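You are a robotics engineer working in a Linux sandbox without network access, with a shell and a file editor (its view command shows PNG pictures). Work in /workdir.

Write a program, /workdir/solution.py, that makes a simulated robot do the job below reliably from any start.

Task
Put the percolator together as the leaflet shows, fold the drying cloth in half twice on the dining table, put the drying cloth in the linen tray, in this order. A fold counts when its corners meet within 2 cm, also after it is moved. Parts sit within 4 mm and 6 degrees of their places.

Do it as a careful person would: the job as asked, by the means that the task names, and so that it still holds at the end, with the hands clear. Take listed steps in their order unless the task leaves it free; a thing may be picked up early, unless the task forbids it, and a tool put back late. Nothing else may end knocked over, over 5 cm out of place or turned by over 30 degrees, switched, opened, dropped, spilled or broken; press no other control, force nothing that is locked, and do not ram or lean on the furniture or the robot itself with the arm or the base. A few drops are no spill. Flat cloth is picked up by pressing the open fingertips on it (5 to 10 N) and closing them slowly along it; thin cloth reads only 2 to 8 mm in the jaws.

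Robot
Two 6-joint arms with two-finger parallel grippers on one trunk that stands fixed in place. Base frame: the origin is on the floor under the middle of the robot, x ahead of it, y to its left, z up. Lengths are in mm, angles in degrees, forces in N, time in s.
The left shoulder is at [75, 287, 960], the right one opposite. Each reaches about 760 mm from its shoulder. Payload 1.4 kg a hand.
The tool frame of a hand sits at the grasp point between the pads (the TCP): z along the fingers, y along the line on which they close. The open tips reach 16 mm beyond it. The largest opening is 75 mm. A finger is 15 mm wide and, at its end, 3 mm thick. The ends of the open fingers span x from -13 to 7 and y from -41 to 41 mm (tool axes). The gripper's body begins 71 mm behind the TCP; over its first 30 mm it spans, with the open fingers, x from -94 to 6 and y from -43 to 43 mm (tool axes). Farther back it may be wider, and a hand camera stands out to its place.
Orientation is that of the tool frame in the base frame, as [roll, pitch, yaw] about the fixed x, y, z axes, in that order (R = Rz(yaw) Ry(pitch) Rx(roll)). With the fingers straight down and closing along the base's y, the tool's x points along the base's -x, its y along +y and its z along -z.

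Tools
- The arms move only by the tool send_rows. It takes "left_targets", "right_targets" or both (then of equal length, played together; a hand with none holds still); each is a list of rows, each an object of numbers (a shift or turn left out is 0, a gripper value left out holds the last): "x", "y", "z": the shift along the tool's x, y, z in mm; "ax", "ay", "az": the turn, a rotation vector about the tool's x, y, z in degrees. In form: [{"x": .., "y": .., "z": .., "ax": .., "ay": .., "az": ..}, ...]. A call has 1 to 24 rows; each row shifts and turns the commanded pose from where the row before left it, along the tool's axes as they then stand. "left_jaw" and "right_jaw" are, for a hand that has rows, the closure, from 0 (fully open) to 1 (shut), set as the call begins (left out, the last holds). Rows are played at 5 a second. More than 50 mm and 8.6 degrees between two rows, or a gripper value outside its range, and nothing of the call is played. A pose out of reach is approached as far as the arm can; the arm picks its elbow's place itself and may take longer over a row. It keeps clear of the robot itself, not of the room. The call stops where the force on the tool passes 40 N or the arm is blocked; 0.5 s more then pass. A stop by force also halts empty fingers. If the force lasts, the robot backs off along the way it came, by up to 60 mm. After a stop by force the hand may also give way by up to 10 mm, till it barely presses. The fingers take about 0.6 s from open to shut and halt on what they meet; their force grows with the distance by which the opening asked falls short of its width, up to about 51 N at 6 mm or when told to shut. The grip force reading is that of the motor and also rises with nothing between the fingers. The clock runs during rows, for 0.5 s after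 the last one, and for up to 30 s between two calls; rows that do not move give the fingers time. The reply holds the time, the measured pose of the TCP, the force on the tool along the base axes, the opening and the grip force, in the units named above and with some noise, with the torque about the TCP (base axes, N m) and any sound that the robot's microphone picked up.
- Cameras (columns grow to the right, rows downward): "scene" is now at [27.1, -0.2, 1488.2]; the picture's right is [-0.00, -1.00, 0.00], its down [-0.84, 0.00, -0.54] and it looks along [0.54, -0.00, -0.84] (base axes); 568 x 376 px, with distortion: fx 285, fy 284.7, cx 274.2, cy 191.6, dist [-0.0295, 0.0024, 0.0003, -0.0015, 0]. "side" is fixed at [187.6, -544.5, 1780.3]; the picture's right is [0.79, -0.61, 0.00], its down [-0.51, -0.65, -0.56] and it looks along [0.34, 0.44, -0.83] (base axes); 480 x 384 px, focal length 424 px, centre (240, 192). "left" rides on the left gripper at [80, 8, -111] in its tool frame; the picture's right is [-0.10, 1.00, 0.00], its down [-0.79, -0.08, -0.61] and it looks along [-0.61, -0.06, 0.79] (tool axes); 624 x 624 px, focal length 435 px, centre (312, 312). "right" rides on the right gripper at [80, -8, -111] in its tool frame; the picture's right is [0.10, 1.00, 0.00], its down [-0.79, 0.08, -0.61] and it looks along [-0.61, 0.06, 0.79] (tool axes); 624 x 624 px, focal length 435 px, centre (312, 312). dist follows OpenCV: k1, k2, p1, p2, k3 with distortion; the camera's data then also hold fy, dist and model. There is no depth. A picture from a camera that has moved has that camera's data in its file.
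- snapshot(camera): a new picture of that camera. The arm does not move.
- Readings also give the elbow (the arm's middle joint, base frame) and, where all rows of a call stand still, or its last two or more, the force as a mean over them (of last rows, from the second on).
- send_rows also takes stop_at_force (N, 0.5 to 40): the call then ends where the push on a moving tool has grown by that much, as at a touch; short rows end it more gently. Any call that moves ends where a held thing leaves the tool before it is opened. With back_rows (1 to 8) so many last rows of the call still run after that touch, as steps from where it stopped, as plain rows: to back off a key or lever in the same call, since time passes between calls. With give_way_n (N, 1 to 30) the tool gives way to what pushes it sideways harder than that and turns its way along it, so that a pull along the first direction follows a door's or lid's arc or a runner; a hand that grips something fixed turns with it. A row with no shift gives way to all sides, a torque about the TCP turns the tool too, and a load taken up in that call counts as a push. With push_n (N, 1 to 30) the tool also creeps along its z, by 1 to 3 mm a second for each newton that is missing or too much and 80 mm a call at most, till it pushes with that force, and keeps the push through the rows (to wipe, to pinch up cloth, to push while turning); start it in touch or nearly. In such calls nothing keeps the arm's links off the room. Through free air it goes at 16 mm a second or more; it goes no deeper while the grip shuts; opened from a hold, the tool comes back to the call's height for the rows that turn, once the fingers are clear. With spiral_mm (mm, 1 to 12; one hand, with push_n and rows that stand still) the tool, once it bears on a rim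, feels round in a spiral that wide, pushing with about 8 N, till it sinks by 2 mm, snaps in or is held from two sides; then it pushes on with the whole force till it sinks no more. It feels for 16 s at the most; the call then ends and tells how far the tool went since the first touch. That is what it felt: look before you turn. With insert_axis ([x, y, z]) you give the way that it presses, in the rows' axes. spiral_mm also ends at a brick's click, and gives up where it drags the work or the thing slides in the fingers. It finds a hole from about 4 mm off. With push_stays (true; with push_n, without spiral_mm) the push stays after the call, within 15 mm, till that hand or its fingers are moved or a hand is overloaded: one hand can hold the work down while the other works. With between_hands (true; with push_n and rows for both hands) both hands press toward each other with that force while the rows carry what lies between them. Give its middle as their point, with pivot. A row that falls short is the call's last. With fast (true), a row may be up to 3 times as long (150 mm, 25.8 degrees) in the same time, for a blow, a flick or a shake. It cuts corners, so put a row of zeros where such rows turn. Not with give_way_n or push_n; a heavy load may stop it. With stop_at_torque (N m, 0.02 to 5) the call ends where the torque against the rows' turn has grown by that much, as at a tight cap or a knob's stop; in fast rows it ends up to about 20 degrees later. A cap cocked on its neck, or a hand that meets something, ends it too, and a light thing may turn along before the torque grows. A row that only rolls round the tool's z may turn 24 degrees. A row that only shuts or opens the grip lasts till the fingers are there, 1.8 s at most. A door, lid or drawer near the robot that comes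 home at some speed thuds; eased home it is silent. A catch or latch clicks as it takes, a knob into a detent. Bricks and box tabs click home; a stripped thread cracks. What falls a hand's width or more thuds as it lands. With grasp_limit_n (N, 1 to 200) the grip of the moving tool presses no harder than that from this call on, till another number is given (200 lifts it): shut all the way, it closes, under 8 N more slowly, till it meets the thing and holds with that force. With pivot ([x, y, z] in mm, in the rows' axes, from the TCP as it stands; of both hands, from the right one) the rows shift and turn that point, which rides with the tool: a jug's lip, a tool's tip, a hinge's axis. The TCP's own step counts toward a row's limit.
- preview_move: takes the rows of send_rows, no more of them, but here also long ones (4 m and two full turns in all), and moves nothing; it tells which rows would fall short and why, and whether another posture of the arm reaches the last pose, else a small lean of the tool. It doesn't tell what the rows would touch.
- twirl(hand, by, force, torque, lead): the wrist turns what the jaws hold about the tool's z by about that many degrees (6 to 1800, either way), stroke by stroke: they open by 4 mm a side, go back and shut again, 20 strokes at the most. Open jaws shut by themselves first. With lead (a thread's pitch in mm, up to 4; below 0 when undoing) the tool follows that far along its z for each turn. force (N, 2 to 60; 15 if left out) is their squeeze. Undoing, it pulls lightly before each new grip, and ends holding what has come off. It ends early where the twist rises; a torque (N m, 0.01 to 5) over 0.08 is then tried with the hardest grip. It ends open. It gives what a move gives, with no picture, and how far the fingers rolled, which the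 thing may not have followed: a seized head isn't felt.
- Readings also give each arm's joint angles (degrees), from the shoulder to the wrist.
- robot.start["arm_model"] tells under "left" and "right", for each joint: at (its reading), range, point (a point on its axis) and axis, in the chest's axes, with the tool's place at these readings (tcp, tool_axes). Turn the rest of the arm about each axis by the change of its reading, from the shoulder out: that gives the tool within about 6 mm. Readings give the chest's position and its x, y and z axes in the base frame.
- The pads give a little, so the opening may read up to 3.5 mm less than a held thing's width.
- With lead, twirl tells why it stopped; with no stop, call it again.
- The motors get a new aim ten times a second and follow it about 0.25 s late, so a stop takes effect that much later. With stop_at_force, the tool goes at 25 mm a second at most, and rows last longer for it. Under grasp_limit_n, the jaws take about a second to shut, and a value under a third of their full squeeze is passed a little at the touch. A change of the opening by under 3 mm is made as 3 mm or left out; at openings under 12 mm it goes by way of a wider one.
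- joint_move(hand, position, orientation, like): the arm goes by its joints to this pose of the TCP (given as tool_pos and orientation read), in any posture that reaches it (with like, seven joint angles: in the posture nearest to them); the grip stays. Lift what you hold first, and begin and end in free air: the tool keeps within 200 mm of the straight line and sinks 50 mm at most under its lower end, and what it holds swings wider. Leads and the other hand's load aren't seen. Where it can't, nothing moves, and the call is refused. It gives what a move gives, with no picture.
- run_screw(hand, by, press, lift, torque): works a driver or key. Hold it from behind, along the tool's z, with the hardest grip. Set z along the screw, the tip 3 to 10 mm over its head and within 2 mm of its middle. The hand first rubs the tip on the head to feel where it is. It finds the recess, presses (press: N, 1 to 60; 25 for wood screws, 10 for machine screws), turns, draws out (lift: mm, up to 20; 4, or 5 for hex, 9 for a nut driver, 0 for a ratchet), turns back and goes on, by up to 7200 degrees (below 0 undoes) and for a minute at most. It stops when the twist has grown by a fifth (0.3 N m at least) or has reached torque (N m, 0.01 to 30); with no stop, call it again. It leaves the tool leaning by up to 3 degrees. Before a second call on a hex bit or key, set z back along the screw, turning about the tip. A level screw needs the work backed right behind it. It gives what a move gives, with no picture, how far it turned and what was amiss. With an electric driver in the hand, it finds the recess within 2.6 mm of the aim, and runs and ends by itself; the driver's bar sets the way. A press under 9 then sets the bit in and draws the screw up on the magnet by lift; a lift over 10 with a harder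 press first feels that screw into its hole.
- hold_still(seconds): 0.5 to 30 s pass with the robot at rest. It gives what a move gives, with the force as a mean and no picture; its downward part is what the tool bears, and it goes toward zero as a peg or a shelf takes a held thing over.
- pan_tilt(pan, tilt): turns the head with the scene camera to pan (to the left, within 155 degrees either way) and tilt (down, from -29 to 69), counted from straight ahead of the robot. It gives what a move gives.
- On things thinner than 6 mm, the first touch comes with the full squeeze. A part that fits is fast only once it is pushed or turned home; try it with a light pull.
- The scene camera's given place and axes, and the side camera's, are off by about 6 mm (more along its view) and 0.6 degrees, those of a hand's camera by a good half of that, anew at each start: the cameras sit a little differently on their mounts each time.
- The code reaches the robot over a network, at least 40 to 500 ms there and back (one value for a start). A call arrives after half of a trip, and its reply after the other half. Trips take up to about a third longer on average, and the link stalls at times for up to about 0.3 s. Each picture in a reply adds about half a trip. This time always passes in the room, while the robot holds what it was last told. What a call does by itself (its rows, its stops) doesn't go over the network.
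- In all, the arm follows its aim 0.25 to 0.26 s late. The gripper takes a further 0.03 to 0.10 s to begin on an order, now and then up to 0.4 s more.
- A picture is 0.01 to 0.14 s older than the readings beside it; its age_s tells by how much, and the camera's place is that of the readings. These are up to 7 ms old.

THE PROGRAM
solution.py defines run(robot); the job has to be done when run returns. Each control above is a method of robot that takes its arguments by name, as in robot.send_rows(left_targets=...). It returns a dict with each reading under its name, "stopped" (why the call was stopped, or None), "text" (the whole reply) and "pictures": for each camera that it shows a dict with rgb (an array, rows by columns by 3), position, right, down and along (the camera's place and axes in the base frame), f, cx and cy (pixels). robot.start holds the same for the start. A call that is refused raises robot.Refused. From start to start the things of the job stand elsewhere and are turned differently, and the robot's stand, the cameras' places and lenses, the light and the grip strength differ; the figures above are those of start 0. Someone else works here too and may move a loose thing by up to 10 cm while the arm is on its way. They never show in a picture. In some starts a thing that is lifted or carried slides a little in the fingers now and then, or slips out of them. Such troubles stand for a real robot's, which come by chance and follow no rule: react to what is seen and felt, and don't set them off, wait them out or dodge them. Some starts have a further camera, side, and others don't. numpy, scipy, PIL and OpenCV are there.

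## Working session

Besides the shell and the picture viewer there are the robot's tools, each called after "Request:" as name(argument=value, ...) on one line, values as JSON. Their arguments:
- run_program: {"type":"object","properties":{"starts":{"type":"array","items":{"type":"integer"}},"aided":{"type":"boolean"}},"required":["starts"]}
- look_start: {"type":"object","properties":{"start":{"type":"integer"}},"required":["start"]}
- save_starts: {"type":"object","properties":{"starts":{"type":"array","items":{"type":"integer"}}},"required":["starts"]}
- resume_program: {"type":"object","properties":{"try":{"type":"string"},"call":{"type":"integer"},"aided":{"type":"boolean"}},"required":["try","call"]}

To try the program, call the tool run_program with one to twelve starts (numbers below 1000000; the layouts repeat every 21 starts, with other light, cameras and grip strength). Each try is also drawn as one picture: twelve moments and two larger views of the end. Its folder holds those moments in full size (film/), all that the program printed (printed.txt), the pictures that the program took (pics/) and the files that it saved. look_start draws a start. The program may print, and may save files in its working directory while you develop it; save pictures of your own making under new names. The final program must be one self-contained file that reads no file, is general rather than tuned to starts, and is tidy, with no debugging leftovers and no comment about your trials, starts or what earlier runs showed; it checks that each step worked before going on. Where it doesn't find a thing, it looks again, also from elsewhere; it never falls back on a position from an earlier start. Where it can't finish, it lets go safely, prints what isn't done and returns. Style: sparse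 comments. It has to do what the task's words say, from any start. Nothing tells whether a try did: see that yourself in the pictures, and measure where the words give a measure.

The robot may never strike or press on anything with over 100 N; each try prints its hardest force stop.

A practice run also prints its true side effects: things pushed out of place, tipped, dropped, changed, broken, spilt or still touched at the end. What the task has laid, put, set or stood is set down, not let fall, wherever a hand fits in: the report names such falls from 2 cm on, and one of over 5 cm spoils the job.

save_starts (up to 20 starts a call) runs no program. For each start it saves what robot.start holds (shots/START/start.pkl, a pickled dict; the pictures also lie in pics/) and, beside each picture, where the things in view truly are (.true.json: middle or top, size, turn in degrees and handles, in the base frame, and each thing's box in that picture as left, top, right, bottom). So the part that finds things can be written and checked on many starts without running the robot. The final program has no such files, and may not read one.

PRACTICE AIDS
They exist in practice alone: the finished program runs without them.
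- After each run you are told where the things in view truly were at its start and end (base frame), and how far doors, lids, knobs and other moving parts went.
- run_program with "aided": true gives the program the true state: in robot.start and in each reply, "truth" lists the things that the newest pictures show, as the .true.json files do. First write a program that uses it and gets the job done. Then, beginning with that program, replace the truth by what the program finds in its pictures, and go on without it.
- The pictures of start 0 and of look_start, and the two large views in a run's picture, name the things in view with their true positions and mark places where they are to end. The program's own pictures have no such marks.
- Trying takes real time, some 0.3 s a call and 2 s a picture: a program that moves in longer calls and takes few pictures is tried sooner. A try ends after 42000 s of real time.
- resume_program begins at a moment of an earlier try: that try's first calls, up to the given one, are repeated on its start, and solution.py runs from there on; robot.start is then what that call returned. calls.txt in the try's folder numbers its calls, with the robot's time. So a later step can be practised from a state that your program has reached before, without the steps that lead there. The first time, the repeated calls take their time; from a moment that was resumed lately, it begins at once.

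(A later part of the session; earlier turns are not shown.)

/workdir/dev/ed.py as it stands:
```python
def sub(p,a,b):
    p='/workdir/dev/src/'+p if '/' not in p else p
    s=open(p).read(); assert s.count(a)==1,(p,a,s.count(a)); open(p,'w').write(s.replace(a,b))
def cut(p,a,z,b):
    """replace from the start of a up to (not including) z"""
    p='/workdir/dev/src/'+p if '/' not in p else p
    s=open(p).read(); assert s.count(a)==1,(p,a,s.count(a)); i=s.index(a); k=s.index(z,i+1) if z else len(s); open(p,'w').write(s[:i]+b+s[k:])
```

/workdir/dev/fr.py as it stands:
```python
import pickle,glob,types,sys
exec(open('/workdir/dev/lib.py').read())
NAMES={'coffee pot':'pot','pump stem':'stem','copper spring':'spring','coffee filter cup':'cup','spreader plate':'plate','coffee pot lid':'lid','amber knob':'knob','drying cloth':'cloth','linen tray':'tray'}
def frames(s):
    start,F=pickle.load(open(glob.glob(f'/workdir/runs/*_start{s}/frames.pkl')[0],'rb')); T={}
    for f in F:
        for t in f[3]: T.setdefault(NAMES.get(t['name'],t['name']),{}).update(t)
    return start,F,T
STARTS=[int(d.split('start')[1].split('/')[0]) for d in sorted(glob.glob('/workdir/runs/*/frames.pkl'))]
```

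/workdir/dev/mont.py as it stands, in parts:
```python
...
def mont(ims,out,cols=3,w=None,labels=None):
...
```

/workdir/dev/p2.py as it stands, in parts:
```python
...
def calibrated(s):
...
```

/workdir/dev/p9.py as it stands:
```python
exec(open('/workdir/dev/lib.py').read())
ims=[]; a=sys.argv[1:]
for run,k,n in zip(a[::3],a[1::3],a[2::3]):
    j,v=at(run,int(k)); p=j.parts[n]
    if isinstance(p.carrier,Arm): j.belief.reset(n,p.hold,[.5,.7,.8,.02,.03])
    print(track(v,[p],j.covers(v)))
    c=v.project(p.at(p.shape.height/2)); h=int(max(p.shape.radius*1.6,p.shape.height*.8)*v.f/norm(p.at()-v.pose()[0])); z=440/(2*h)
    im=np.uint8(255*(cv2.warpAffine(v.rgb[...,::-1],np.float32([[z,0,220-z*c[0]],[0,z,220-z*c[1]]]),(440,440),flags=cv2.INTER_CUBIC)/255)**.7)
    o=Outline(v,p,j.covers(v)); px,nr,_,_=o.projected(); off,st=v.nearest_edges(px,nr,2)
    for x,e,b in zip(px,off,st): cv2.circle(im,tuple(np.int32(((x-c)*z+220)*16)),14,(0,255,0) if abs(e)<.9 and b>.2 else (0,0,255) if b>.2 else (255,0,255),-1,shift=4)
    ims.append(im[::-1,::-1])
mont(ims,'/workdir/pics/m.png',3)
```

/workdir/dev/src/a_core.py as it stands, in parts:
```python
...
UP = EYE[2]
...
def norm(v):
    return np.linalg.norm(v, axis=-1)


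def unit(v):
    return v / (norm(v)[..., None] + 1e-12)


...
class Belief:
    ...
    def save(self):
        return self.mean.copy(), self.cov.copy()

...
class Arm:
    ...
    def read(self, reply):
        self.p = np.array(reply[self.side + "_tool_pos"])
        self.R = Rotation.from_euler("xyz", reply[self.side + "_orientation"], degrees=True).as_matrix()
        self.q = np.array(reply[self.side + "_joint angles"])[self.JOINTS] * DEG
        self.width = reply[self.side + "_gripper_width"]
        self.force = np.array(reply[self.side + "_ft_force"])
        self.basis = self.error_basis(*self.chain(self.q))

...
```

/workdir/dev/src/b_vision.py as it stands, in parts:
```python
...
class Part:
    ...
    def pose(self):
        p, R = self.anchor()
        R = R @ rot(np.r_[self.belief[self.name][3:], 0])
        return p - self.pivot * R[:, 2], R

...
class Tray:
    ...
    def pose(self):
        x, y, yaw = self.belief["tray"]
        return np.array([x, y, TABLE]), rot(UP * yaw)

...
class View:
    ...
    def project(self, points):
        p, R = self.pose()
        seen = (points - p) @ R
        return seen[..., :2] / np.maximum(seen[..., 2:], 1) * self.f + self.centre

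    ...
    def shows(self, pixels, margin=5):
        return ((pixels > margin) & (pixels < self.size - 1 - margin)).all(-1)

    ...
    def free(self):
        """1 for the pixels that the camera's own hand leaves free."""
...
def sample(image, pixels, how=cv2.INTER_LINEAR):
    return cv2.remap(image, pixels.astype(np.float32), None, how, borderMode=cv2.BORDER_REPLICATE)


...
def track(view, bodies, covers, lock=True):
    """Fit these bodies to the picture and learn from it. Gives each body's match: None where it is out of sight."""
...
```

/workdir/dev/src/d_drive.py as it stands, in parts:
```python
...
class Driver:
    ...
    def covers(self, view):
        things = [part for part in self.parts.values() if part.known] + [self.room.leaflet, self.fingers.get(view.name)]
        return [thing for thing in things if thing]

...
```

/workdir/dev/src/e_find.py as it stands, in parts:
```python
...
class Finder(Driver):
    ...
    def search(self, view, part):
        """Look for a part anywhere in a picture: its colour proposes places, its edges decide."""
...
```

```bash
cd /workdir; python3 - <<'E'
import re
s=open('dev/x_cl.py').read()
for f in ('both','tip','to','fine','shift','goto','lean','rail','pinch2','fold1n'):
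    m=re.search(r'^def '+f+r'\(.*?(?=^\S)',s+'\nX',re.S|re.M); print(m[0].rstrip() if m else f+'?')
E
echo ------; cat dev/x21.py; echo ------; cat dev/x22_good.py; echo ------; cat dev/x24.py
```

```text
def both(j,goals,step=25,**kw):
    paths={a:between(a.aim,a.reading_for(g[0]-16*g[1][:,2],g[1]),step) for a,g in goals.items()}; n=max(map(len,paths.values()))
    return j.play({a:[(a.aim[0]+(paths[a][-1][0]-a.aim[0])*k/n,rot(rotvec(paths[a][-1][1]@a.aim[1].T)*k/n)@a.aim[1]) for k in range(1,n+1)] for a in goals},**kw)
def tip(a): p,R=a.pose(); return p+16*R[:,2]
def to(j,a,t,R,step=20,**k): return j.glide(a,t-16*R[:,2],R,step,**k)
def fine(j,a,t,R): j.settle(a,t-16*R[:,2],R)
def shift(j,a,d,step=8,**k): return j.play({a:between(a.aim,(a.aim[0]+d,a.aim[1]),step)},**k)
def goto(j,a,t,R): j.travel(a,t-16*R[:,2],R)
def lean(a,t,yaw,extra=8):
    R=facing(yaw,0); out=unit((t-a.base)*[1,1,0]); Q=rot(np.multiply.outer(np.arange(0,61,3.),np.cross(out,UP))*DEG)@R
    miss=a.solve(t+extra*out-16*Q[...,2],Q)[1]; return t,Q[np.argmin(np.maximum(miss,.3))]
def rail(t,yaw,pitch,spin,w):
    return t+w/2*(np.cos(pitch*DEG)*level(yaw)+np.sin(pitch*DEG)*UP),facing(yaw,pitch,spin)
def pinch2(j,a,at,R,w=45,depth=14,G=40):
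    j.jaws(a,w); j.travel(a,at+40*UP-16*R[:,2],R); to(j,a,at+18*UP,R,10); fine(j,a,at+18*UP,R)
    shift(j,a,-(18+depth)*UP,6,rest=2); LOG('STEP pressed',(tip(a)-at).round(1),a.force)
    for x in(2*w/3,w/3): j.jaws(a,x,rest=2)
    j.jaws(a,0,rest=6,grasp_limit_n=G); LOG('STEP pinched',(tip(a)-at).round(1),a.force,'WIDTH',a.width)
def fold1n(j,robot,C,w=62,inset=45,pull=3,crease=345,dy=30):
    L,Rr=j.left,j.right
    C=C[np.argsort(C[:,0])]; near=C[:2][np.argsort(C[:2,1])]; far=C[2:][np.argsort(C[2:,1])]
    mid=(near+far)/2; ey=unit(mid[1]-mid[0]); ex=np.cross(ey,UP); yaw=heading(ex)
    at={L:mid[1]-inset*ey,Rr:mid[0]+inset*ey}
    for a in(L,Rr): pinch2(j,a,at[a],facing(yaw+90,0),w,depth=16)
    at={a:np.r_[tip(a)[:2],750]+pull*ey*-a.mirror for a in at}; c0=(at[L]+at[Rr])/2
    d=EYE[0]; E=np.array([crease,c0[1]+dy,750])
    for c,k in((c0+70*UP,0),(c0+140*UP,0),(E+170*d+140*UP,-yaw),(E+100*d+105*UP,-yaw),(E+9*UP,-yaw)):
        Z=rot(UP*k*DEG); both(j,{a:lean(a,c+Z@(at[a]-c0),yaw+k+90) for a in at})
    j.jaws(Rr,19,rest=5); shift(j,Rr,50*UP,20); j.travel(Rr,np.array([250,-400,1000.]),facing(0,10))
------
def run(robot):
    j=again(robot,'/workdir/runs/013_start2/flat.pkl'); L=j.left; fold1n(j,robot,corners(robot)); M,ex,ey,yaw=frame(robot); rel(robot,('held',*M.round(),*tip(j.left).round()),M,ex,ey); keep(j,robot,'held'); pics(j,'side')
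    t=np.r_[tip(L)[:2],750]
    for x,y,z,w in [[10,0,100,80],[40,0,175,20],[70,-20,180,-50],[85,-40,175,-100]]:
        poses(j,L,[lean(L,t+[x,y,z],w)]); rel(robot,(x,y,z,w,L.width),np.r_[tip(L)[:2],750],EYE[0],EYE[1]); pics(j,'side')
    keep(j,robot,'turned')
------
def run(robot):
    j=again(robot,'/workdir/runs/079_start2/turned.pkl'); L,Rr=j.left,j.right
    C=corners(robot); O=np.r_[C[:2].mean(0)[:2],750]; Y=85; a=level(Y); b=level(Y+90); t=tip(L)
    poses(j,L,[(t+8*UP,facing(-100,20))]); C=rel(robot,'lean',O,a,b)
    H=C[2:].mean(0); R=facing(80,63); g=H+22*level(80)+17*UP; j.jaws(Rr,75)
    goto(j,Rr,g-90*level(80)+10*UP,R); to(j,Rr,g,R,10); fine(j,Rr,g,R); rel(robot,'in',O,a,b)
    j.jaws(Rr,30,rest=2); j.jaws(Rr,0,rest=6,grasp_limit_n=40); rel(robot,('clamped',Rr.width,*((tip(Rr)-O)@np.c_[a,b,UP]).round()),O,a,b); keep(j,robot,'clamped')
    F=facing(Y-22,90,-90)
    def pose(al,bl,zl,lp,lr,ar,br,zr,tau,sg):
        both(j,{L:(O+al*a+bl*b+zl*UP,rot(-a*lr*DEG)@facing(Y-180,lp)),Rr:(O+ar*a+br*b+zr*UP,rot((tau*b+sg*a)*DEG)@F)},20)
        C=rel(robot,(al,zl,L.width,Rr.width,round(norm(tip(L)-tip(Rr)))),O,a,b); pics(j,'left'); LOG('STEP in tool',((C[2:]-tip(Rr))@Rr.pose()[1]).round().tolist(),'R',((tip(Rr)-O)@np.c_[a,b,UP]).round(),'L',((tip(L)-O)@np.c_[a,b,UP]).round())
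    pose(188,70,178,25,10,155,15,100,15,55)
    pose(180,85,165,30,10,150,15,105,35,0)
    pose(165,110,135,28,35,138,15,112,35,10)
    pose(110,115,100,28,45,82,15,88,35,20)
    pose(65,115,50,28,45,36,15,42,35,22)
    pose(45,115,22,28,45,16,15,14,35,22); pics(j,'right')
    j.jaws(L,20,rest=5); shift(j,L,30*UP+15*b,15); poses(j,L,[(O+110*a+40*b+110*UP,rot(-a*10*DEG)@facing(Y-180,20))]); rel(robot,'L off',O,a,b); pics(j,'left')
    j.jaws(Rr,12,rest=5); shift(j,Rr,-40*level(62)+3*UP,8); rel(robot,'R off',O,a,b); shift(j,Rr,80*UP-10*a,20); poses(j,L,[lean(L,O+20*a+70*b+130*UP,Y-180)]);  pics(j,'left'); crel(robot,'RESULT',Y-90)
------
def pin(j,a,at,R,depth=8):
    j.jaws(a,0); goto(j,a,at+40*UP,R); to(j,a,at+20*UP,R,10); fine(j,a,at+20*UP,R); shift(j,a,-(20+depth)*UP,6,rest=2); LOG('STEP pin',(tip(a)-at).round(),a.force)
def run(robot):
    j=again(robot,'/workdir/runs/081_start2/quarter.pkl'); L,Rr=j.left,j.right; P=nextpar(); Y=87
    C=crel(robot,'start',Y-90); V=lambda x,y,z=0: np.array([x,y,750.+z]); T=V(417,411); tx=level(-9); a=level(Y); b=level(Y+90); p=P['p']; w=P['w']; h=Y-180; O=V(437,-18)
    E=V(415,179,0)+P['b']*b; j.jaws(L,w); goto(j,L,*rail(E+20*a+50*UP,h,p,-90,w))
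    pin(j,Rr,O+P['pa']*a+P['pb']*b+4*UP,facing(60,35))
    poses(j,L,[rail(E+20*a+8*UP,h,p,-90,w)],10); fine(j,L,*rail(E+20*a+8*UP,h,p,-90,w)); E=E-P['z']*UP
    poses(j,L,[rail(E+20*a,h,p,-90,w)],4); pics(j,'left')
    for d in (10,25,P['d']):
        poses(j,L,[rail(E-d*a,h,p,-90,w)],5); crel(robot,('in',*(tip(L)-rail(E-d*a,h,p,-90,w)[0]).round(),*L.force),Y-90); pics(j,'left')
    E=E-d*a
    for x in (32,24,16,8,0):
        poses(j,L,[rail(E-a*P['s']*(1-x/32)+P['rise']*UP*(1-x/32),h,p,-90,max(x,3))],rest=1 if x else 6,grasp_limit_n=40,**J(L,x))
    crel(robot,('held',L.width),Y-90); pics(j,'left'); t=tip(L); shift(j,Rr,60*UP-20*a,15);  crel(robot,'unpinned',Y-90); j.travel(Rr,np.array([250,-400,1000.]),facing(0,10))
    poses(j,L,[(t+80*UP-15*a,facing(h,45,-90)),(t+230*UP-90*a,facing(h,30,-90))]); crel(robot,'hang',Y-90)
    A=T+8*UP+95*tx; poses(j,L,[(A+230*UP,facing(-9,45,-90))]); crel(robot,'hang',81)
    for s,k in((10,170),(75,105),(185,12)): poses(j,L,[(A-s*tx+k*UP,facing(-9,35,-90))]); crel(robot,(s,k),81)
    j.jaws(L,20,rest=5); shift(j,L,30*UP-25*tx,15); shift(j,L,70*UP,15); poses(j,L,[lean(L,T+170*UP-20*tx,-9)]); pics(j,'left'); crel(robot,'RESULT',81)
```

```bash
cd /workdir/dev; cat > p13.py <<'E'
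from p2 import *
acc={}
u,w=np.meshgrid(np.arange(230,-230,-.5),np.arange(170,-170,-.5))
for s in STARTS:
    j,view,T=calibrated(s); F=frames(s)[1]; C=np.array(T['cloth']['corners'] if 'corners' in T['cloth'] else [v for k,v in T['cloth'].items() if 'corner' in k][0],float)
    c=C.mean(0); ey=unit(C[2]+C[3]-C[0]-C[1]); ey[2]=0; ex=np.cross(ey,UP)
    if s==STARTS[0]: print((C-c)@np.c_[ex,ey],[f[0] for f in F])
    P=c+w[...,None]*ex+u[...,None]*ey
    for k in range(len(F)):
        if 1<=k<=6: continue
        v=view(k); track(v,[j.parts[n] for n in('pot','lid','cup','plate','stem','knob') if j.parts[n].known],j.covers(v))
        if v.name=='left': continue
        px=v.project(P); ok=v.shows(px)&(sample(v.free(),px)>.9)&(norm(P-v.pose()[0])<(1200 if v.name=='scene' else 520))
        a=acc.setdefault(v.name,[0,0]); a[0]+=sample(v.rgb,px,cv2.INTER_CUBIC)*ok[...,None].astype(float); a[1]+=ok[...,None]*1.
ims=[]
for n,(a,b) in acc.items():
    im=np.uint8(a/np.maximum(b,1))[...,::-1].copy(); np.save(f'/tmp/avg_{n}.npy',im)
    cv2.rectangle(im,(460-402,340-281),(460+402,340+281),(0,0,255),1); cv2.line(im,(0,340),(920,340),(0,0,255),1); ims.append(im)
mont(ims,'/workdir/pics/m.png',2,690)
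E
python3 p13.py
```

```text
[[-201.23 -137.74]
 [ 201.23 -143.43]
 [ 201.26  136.74]
 [-201.26  144.43]] ['scene', 'left', 'left', 'left', 'right', 'right', 'right', 'right', 'right', 'right', 'right', 'right', 'left', 'left', 'left']
```

View /workdir/pics/m.png

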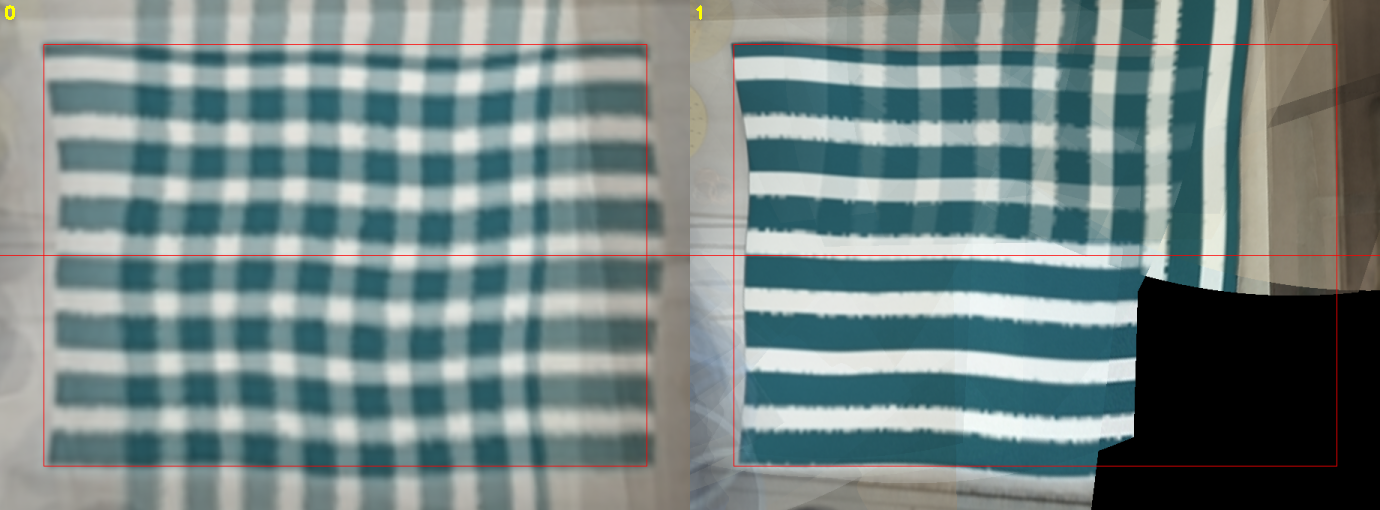

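```bash
cd /workdir && ls dev dev/src && wc -l dev/src/*
```

```text
dev:
ba.pkl
base0.py
build.py
c1.py
cams0.pkl
cams_0.pkl
cams_1.pkl
cams_11.pkl
cams_19.pkl
cams_2.pkl
cams_3.pkl
cams_4.pkl
cams_7.pkl
cv.py
e1.py
e2.py
e3.py
e4.py
e5.py
ed.py
f1.py
f2.py
f3.py
f4.py
f5.py
f6.py
f7.py
f8.py
fr.py
g1.py
g2.py
hc.py
hp.py
hv.sh
kin.py
lib.py
log.txt
mont.py
mv.py
ortho.py
p0.py
p1.py
p10.py
p11.py
p12.py
p13.py
p2.py
p3.py
p4.py
p5.py
p6.py
p7.py
p8.py
p9.py
queue.json
rv.py
rv.sh
src
sv.py
sv.sh
t1.py
t10.py
t2.py
t3.py
t4.py
t5.py
t6.py
t7.py
t8.py
t9.py
vis0.py
x1.py
x10.py
x11.py
x12.py
x13.py
x14.py
x15.py
x16.py
x17.py
x18.py
x19.py
x2.py
x20.py
x21.py
x22.py
x22_good.py
x23.py
x24.py
x3.py
x30.py
x31.py
x32.py
x4.py
x5.py
x6.py
x7.py
x8.py
x9.py
x_aid.py
x_cl.py

dev/src:
a_core.py
a_debug.py
b_vision.py
c_room.py
d_drive.py
e_find.py
f_assemble.py
  219 dev/src/a_core.py
   49 dev/src/a_debug.py
  461 dev/src/b_vision.py
  110 dev/src/c_room.py
  105 dev/src/d_drive.py
  202 dev/src/e_find.py
  296 dev/src/f_assemble.py
 1442 total
```

```bash
cd /workdir && cat dev/src/a_core.py dev/src/a_debug.py
```

```text
"""Put the percolator together, fold the drying cloth twice and lay it in the linen tray."""
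import itertools
from collections import namedtuple

import cv2
import numpy as np
from scipy.ndimage import distance_transform_edt
from scipy.spatial.transform import Rotation

TABLE = 750.0
EYE = np.eye(3)
UP = EYE[2]
DEG = np.pi / 180
MATCH = 0.5


class Trouble(Exception):
    """A step has failed."""


def rot(vector):
    return Rotation.from_rotvec(np.reshape(vector, (-1, 3))).as_matrix().reshape(np.shape(vector) + (3,))


def rotvec(matrix):
    return Rotation.from_matrix(np.reshape(matrix, (-1, 3, 3))).as_rotvec().reshape(np.shape(matrix)[:-1])


def norm(v):
    return np.linalg.norm(v, axis=-1)


def unit(v):
    return v / (norm(v)[..., None] + 1e-12)


def skew(v):
    return np.cross(EYE, v)


def heading(v):
    return np.arctan2(v[..., 1], v[..., 0]) / DEG


def level(yaw):
    return np.stack([np.cos(yaw * DEG), np.sin(yaw * DEG), 0.0 * yaw], -1)


def grid(*axes):
    return np.stack(np.meshgrid(*axes, indexing="ij"), -1).astype(float)


def polyline(corners, step):
    corners = np.array(corners, float)
    return np.vstack([np.linspace(a, b, int(norm(b - a) / step) + 2) for a, b in zip(corners, corners[1:])])


def facing(yaw, pitch, spin=0.0):
    """Tool axes with the fingers leaning out from straight down by pitch, toward yaw."""
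    turns = [rot(np.multiply.outer(angle, axis) * DEG) for angle, axis in ((yaw, UP), (180.0 - pitch, EYE[1]), (spin, UP))]
    return turns[0] @ turns[1] @ turns[2]


def twists(point, axes):
    """Twists (v, w) of shifts along, and of turns about, three axes through a point."""
    return np.block([[axes, skew(point) @ axes], [np.zeros((3, 3)), axes]])


class Belief:
    """One Gaussian over all that is uncertain: arm errors, camera errors and the places of things."""

    def __init__(self):
        self.mean, self.cov, self.index = np.zeros(0), np.zeros((0, 0)), {}

    def __getitem__(self, name):
        return self.mean[self.index[name]]

    def reset(self, name, mean, spread):
        if name not in self.index:
            self.index[name] = slice(len(self.mean), len(self.mean) + len(spread))
            self.mean, self.cov = np.pad(self.mean, (0, len(spread))), np.pad(self.cov, (0, len(spread)))
        i = self.index[name]
        self.mean[i] = mean
        self.cov[i, :] = self.cov[:, i] = 0
        self.cov[i, i] = np.diag(np.square(spread))

    def loosen(self, names, spread):
        """Allow for a change that these blocks have all made alike."""
        change = sum(self.place(name, np.diag(spread)) for name in names)
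        self.cov = self.cov + change.T @ change

    def place(self, name, block):
        """Widen the derivatives by one block to derivatives by the whole state."""
        whole = np.zeros((len(block), len(self.mean)))
        whole[:, self.index[name]] = block
        return whole

    def save(self):
        return self.mean.copy(), self.cov.copy()

    def restore(self, saved):
        self.mean, self.cov = saved[0].copy(), saved[1].copy()

    def update(self, prior, rows, misses):
        """One Gauss-Newton step from the prior; rows and misses are in standard deviations."""
        mean, cov = prior
        basis, rows = np.linalg.qr(rows)
        misses = basis.T @ misses + rows @ (self.mean - mean)
        gain = np.linalg.solve(rows @ cov @ rows.T + np.eye(len(rows)), rows @ cov).T
        keep = np.eye(len(mean)) - gain @ rows
        self.mean, self.cov = mean + gain @ misses, keep @ cov @ keep.T + gain @ gain.T


class Arm:
    """Kinematics of one arm, and where its tool truly is."""

    JOINTS = [0, 1, 3, 4, 5, 6]
    MASSES = np.triu(np.tile([1.2, 1.0, 0.4, 0.4, 0.7], (5, 1)))
    ERRORS = np.r_[np.array([0.4, 0.15, 0.5, 1.4, 1.2, 1.7]) * DEG,      # zero points
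                   np.array([0.06, 0.05, 0.3, 0.5, 0.3]) * DEG,          # sag per N m
                   np.full(5, 0.2 * DEG),                                # backlash
                   4.5, 4.5, 4.0, 0.6 * DEG, 0.7 * DEG,                  # place of the base
                   0.6, 0.6, 0.6]                                        # link lengths
    PLAY = np.r_[np.array([0.09, 0.015, 0.025, 0.04, 0.07, 0.04]) * DEG, 0.2, 0.2, 0.2]

    def __init__(self, side, start, belief):
        self.side, self.belief = side, belief
        self.mirror = 1 if side == "right" else -1
        model, chest = start["arm_model"][side], np.array(start["chest position"])
        self.zero = np.array(model["at"])[self.JOINTS] * DEG
        self.limits = (np.array(model["range"])[self.JOINTS] + [[3, -3], [3, -3], [12, -3], [3, -3], [4, -4], [4, -4]]).T * DEG
        self.points = np.array(model["point"])[self.JOINTS] + chest
        self.axes = unit(np.array(model["axis"])[self.JOINTS])
        self.skews = [skew(axis) for axis in self.axes]
        self.tcp = np.array(model["tcp"]) + chest
        self.tcp_axes = rot(rotvec(np.array(model["tool_axes"]).T))
        self.base = self.points[0]
        self.read(start)
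        p, R = picture_pose(start["pictures"][side])
        self.mount = (p - self.p) @ self.R, self.R.T @ R
        self.aim, self.load = (self.p, self.R), None
        belief.reset(side, 0, self.ERRORS)
        belief.reset(side + " play", 0, self.PLAY)
        belief.reset(side + " mount", 0, [4, 3.5, 4.5] + [0.35 * DEG] * 3)

    def read(self, reply):
        self.p = np.array(reply[self.side + "_tool_pos"])
        self.R = Rotation.from_euler("xyz", reply[self.side + "_orientation"], degrees=True).as_matrix()
        self.q = np.array(reply[self.side + "_joint angles"])[self.JOINTS] * DEG
        self.width = reply[self.side + "_gripper_width"]
        self.force = np.array(reply[self.side + "_ft_force"])
        self.basis = self.error_basis(*self.chain(self.q))

    def chain(self, q):
        """Tool place, tool axes, joint axes and joint points for a batch of joint angles."""
        R, shift, axes, points = np.broadcast_to(EYE, q.shape[:-1] + (3, 3)), 0, [], []
        for i, K in enumerate(self.skews):
            axes.append(R @ self.axes[i])
            points.append(R @ self.points[i] + shift)
            angle = (q[..., i] - self.zero[i])[..., None, None]
            R = R @ (EYE + np.sin(angle) * K + (1 - np.cos(angle)) * (K @ K))
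            shift = points[-1] - R @ self.points[i]
        return R @ self.tcp + shift, R @ self.tcp_axes, np.stack(axes, -2), np.stack(points, -2)

    def error_basis(self, p, R, axes, points):
        """Twists of the tool per unit of each arm error, and per unit of play."""
        joints = np.concatenate([np.cross(points, axes), axes], -1)
        centres = np.concatenate([(points[..., 1:3, :] + points[..., 2:4, :]) / 2, points[..., 4:, :],
                                  (p + R @ [-40, 0, -90])[..., None, :]], -2)
        levers = self.MASSES @ centres - self.MASSES.sum(1)[:, None] * points[..., 1:, :]
        torque = -0.00981 * np.cross(axes[..., 1:, :], levers)[..., 2:]
        links = unit(np.diff(points[..., 1:5, :], axis=-2)) @ np.eye(3, 6)
        base = np.broadcast_to(twists(self.base, EYE).T, joints.shape)
        loaded = joints[..., 1:, :]
        return (np.concatenate([joints, loaded * torque, loaded * np.tanh(torque / 0.05), base[..., :5, :], links], -2),
                np.concatenate([joints, base[..., :3, :]], -2))

    def corrected(self, p, R, basis):
        twist = self.belief[self.side] @ basis[0] + self.belief[self.side + " play"] @ basis[1]
        return p + twist[..., :3] + np.cross(twist[..., 3:], p), rot(twist[..., 3:]) @ R

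    def pose(self):
        return self.corrected(self.p, self.R, self.basis)

    def twist(self):
        return self.belief.place(self.side, self.basis[0].T) + self.belief.place(self.side + " play", self.basis[1].T)

    def true_chain(self, q):
        chain = self.chain(q)
        return self.corrected(*chain[:2], self.error_basis(*chain)) + chain[2:]

    def solve(self, p, R, lever=200.0):
        """Joint angles for a batch of true poses, and by how much they miss; a short lever lets the tool lean."""
        p, R = np.broadcast_arrays(np.asarray(p, float)[..., None], R)
        p = p[..., 0]
        q = np.zeros(p.shape[:-1] + (6,)) + np.array([0, 30, 90, 45, 90, 0]) * DEG
        q[..., 0] = heading(p - 150 * R[..., 2] - self.base) * DEG * self.axes[0, 2]
        for k in range(24):
            p0, R0, axes, points = self.true_chain(q) if k > 5 else self.chain(q)
            miss = np.concatenate([p - p0, lever * rotvec(R @ R0.swapaxes(-1, -2))], -1)[..., None]
            if k > 5 and np.abs(miss).max() < 0.03:
                break
            J = np.concatenate([np.cross(axes, p0[..., None, :] - points), lever * axes], -1)
            pull = (J @ miss)[..., 0]
            J = J * ~((q <= self.limits[0]) & (pull < 0) | (q >= self.limits[1]) & (pull > 0))[..., None]
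            step = np.linalg.solve(J @ J.swapaxes(-1, -2) + 100 * np.eye(6), J @ miss)[..., 0]
            q = np.clip(q + step / np.maximum(1, np.abs(step).max(-1, keepdims=True) / 0.35), *self.limits)
        return q, norm(miss[..., 0])

    def reading_for(self, p, R):
        """What the readings say when the tool is truly at these poses."""
        chain = self.chain(self.solve(p, R)[0])
        true_p, true_R = self.corrected(*chain[:2], self.error_basis(*chain))
        return p + chain[0] - true_p, chain[1] @ true_R.swapaxes(-1, -2) @ R


def picture_pose(picture):
    axes = np.array([picture["right"], picture["down"], picture["along"]], float).T
    return np.array(picture["position"], float), rot(rotvec(axes))
np.set_printoptions(suppress=True,precision=2,linewidth=200,legacy='1.25')  #D
_LOG=[None,0,0]  #D
def LOG(*a,level=1):  #D
    if _LOG[0] is None: _LOG[0]=open('log.txt','a')  #D
    print(*[round(float(x),2) if isinstance(x,(float,np.floating)) else (' '.join(str(y) for y in x) if isinstance(x,tuple) else x) for x in a],file=_LOG[0],flush=True)  #D
def SHOW(job,view,parts,matches):  #D
    im=view.rgb[...,::-1].copy()  #D
    for b in parts:  #D
        if b.known:  #D
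            o=Outline(view,b,job.covers(view))  #D
            for x in (o.projected()[0] if len(o.points) else []): cv2.circle(im,tuple(np.int32(x*16)),6,(0,0,255) if (matches.get(b.name) or 0)>MATCH else (255,0,255),-1,shift=4)  #D
    _LOG[1]=_LOG[2]; cv2.imwrite(f'v{_LOG[1]:03d}.jpg',im,[1,92])  #D
    LOG(f'  v{_LOG[1]}',view.name,' '.join(f'{k}:{v:.2f}' for k,v in matches.items() if v is not None))  #D
_T={}  #D
_NAMES={'coffee pot':'pot','pump stem':'stem','copper spring':'spring','coffee filter cup':'cup','spreader plate':'plate','coffee pot lid':'lid','amber knob':'knob','drying cloth':'cloth','linen tray':'tray'}  #D
def NOTE(reply):  #D
    _LOG[2]+=1  #D
    for t in reply.get('truth') or []: _T.setdefault(_NAMES.get(t['name'],t['name']),{}).update(t)  #D
def TRUE(name,ref=None):  #D
    if 'centre' not in _T.get(name,{}) or ref and 'centre' not in _T.get(ref,{}): return ''  #D
    t=_T[name]; return str((np.r_[t['centre'][:2],t['foot_top_z'][0]-750]-(np.r_[_T[ref]['centre'][:2],0] if ref else 0)).tolist())+' tilt '+str(t.get('tilt'))  #D
def _classes():  #D
    import sys,types  #D
    m=sys.modules['sol']=types.ModuleType('sol')  #D
    for k,v in list(globals().items()):  #D
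        if isinstance(v,type) and v.__module__ in(Belief.__module__,'sol',Part.__module__,Trouble.__module__) and v.__module__!='builtins' or isinstance(v,type) and k in('Belief','Arm','Shape','Part','Tray','Leaflet','Fingers','View','Room','Job','Assembler','Folder'): setattr(m,k,v)  #D
    for k,v in vars(m).items():  #D
        if isinstance(v,type): v.__module__='sol'  #D
def _dump(obj,path):  #D
    import pickle; _classes(); ids={id(s):n for n,s in SHAPES.items()}  #D
    class P(pickle.Pickler):  #D
        def persistent_id(self,o): return ids.get(id(o))  #D
    P(open(path,'wb')).dump(obj)  #D
def _load(path):  #D
    import pickle; _classes()  #D
    class U(pickle.Unpickler):  #D
        def persistent_load(self,n): return SHAPES[n]  #D
    return U(open(path,'rb')).load()  #D
def KEEP(job,name):  #D
    d={k:v for k,v in vars(job).items() if k not in('robot','reply')}  #D
    if d.get('scene'): d['scene'].maps={}  #D
    _dump((d,_LOG[1:]),f'k{_LOG[2]}_{name}.pkl'); LOG('KEEP',name,'call',_LOG[2])  #D
def STATE(job,camera,picture):  #D
    d={k:v for k,v in vars(job).items() if k not in('robot','reply','scene')}; _dump((d,camera,{k:v for k,v in picture.items() if k!='rgb'},dict(_T)),f's{_LOG[2]:03d}.pkl')  #D
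def AGAIN(cls,robot,path):  #D
    j=cls.__new__(cls); d,_LOG[1:]=_load(path); vars(j).update(d); j.robot=robot  #D
    for n,p in j.parts.items(): p.shape=SHAPES[n]  #D
    for f in j.fingers.values(): f.__init__(f.arm)  #D
    return j  #D
```

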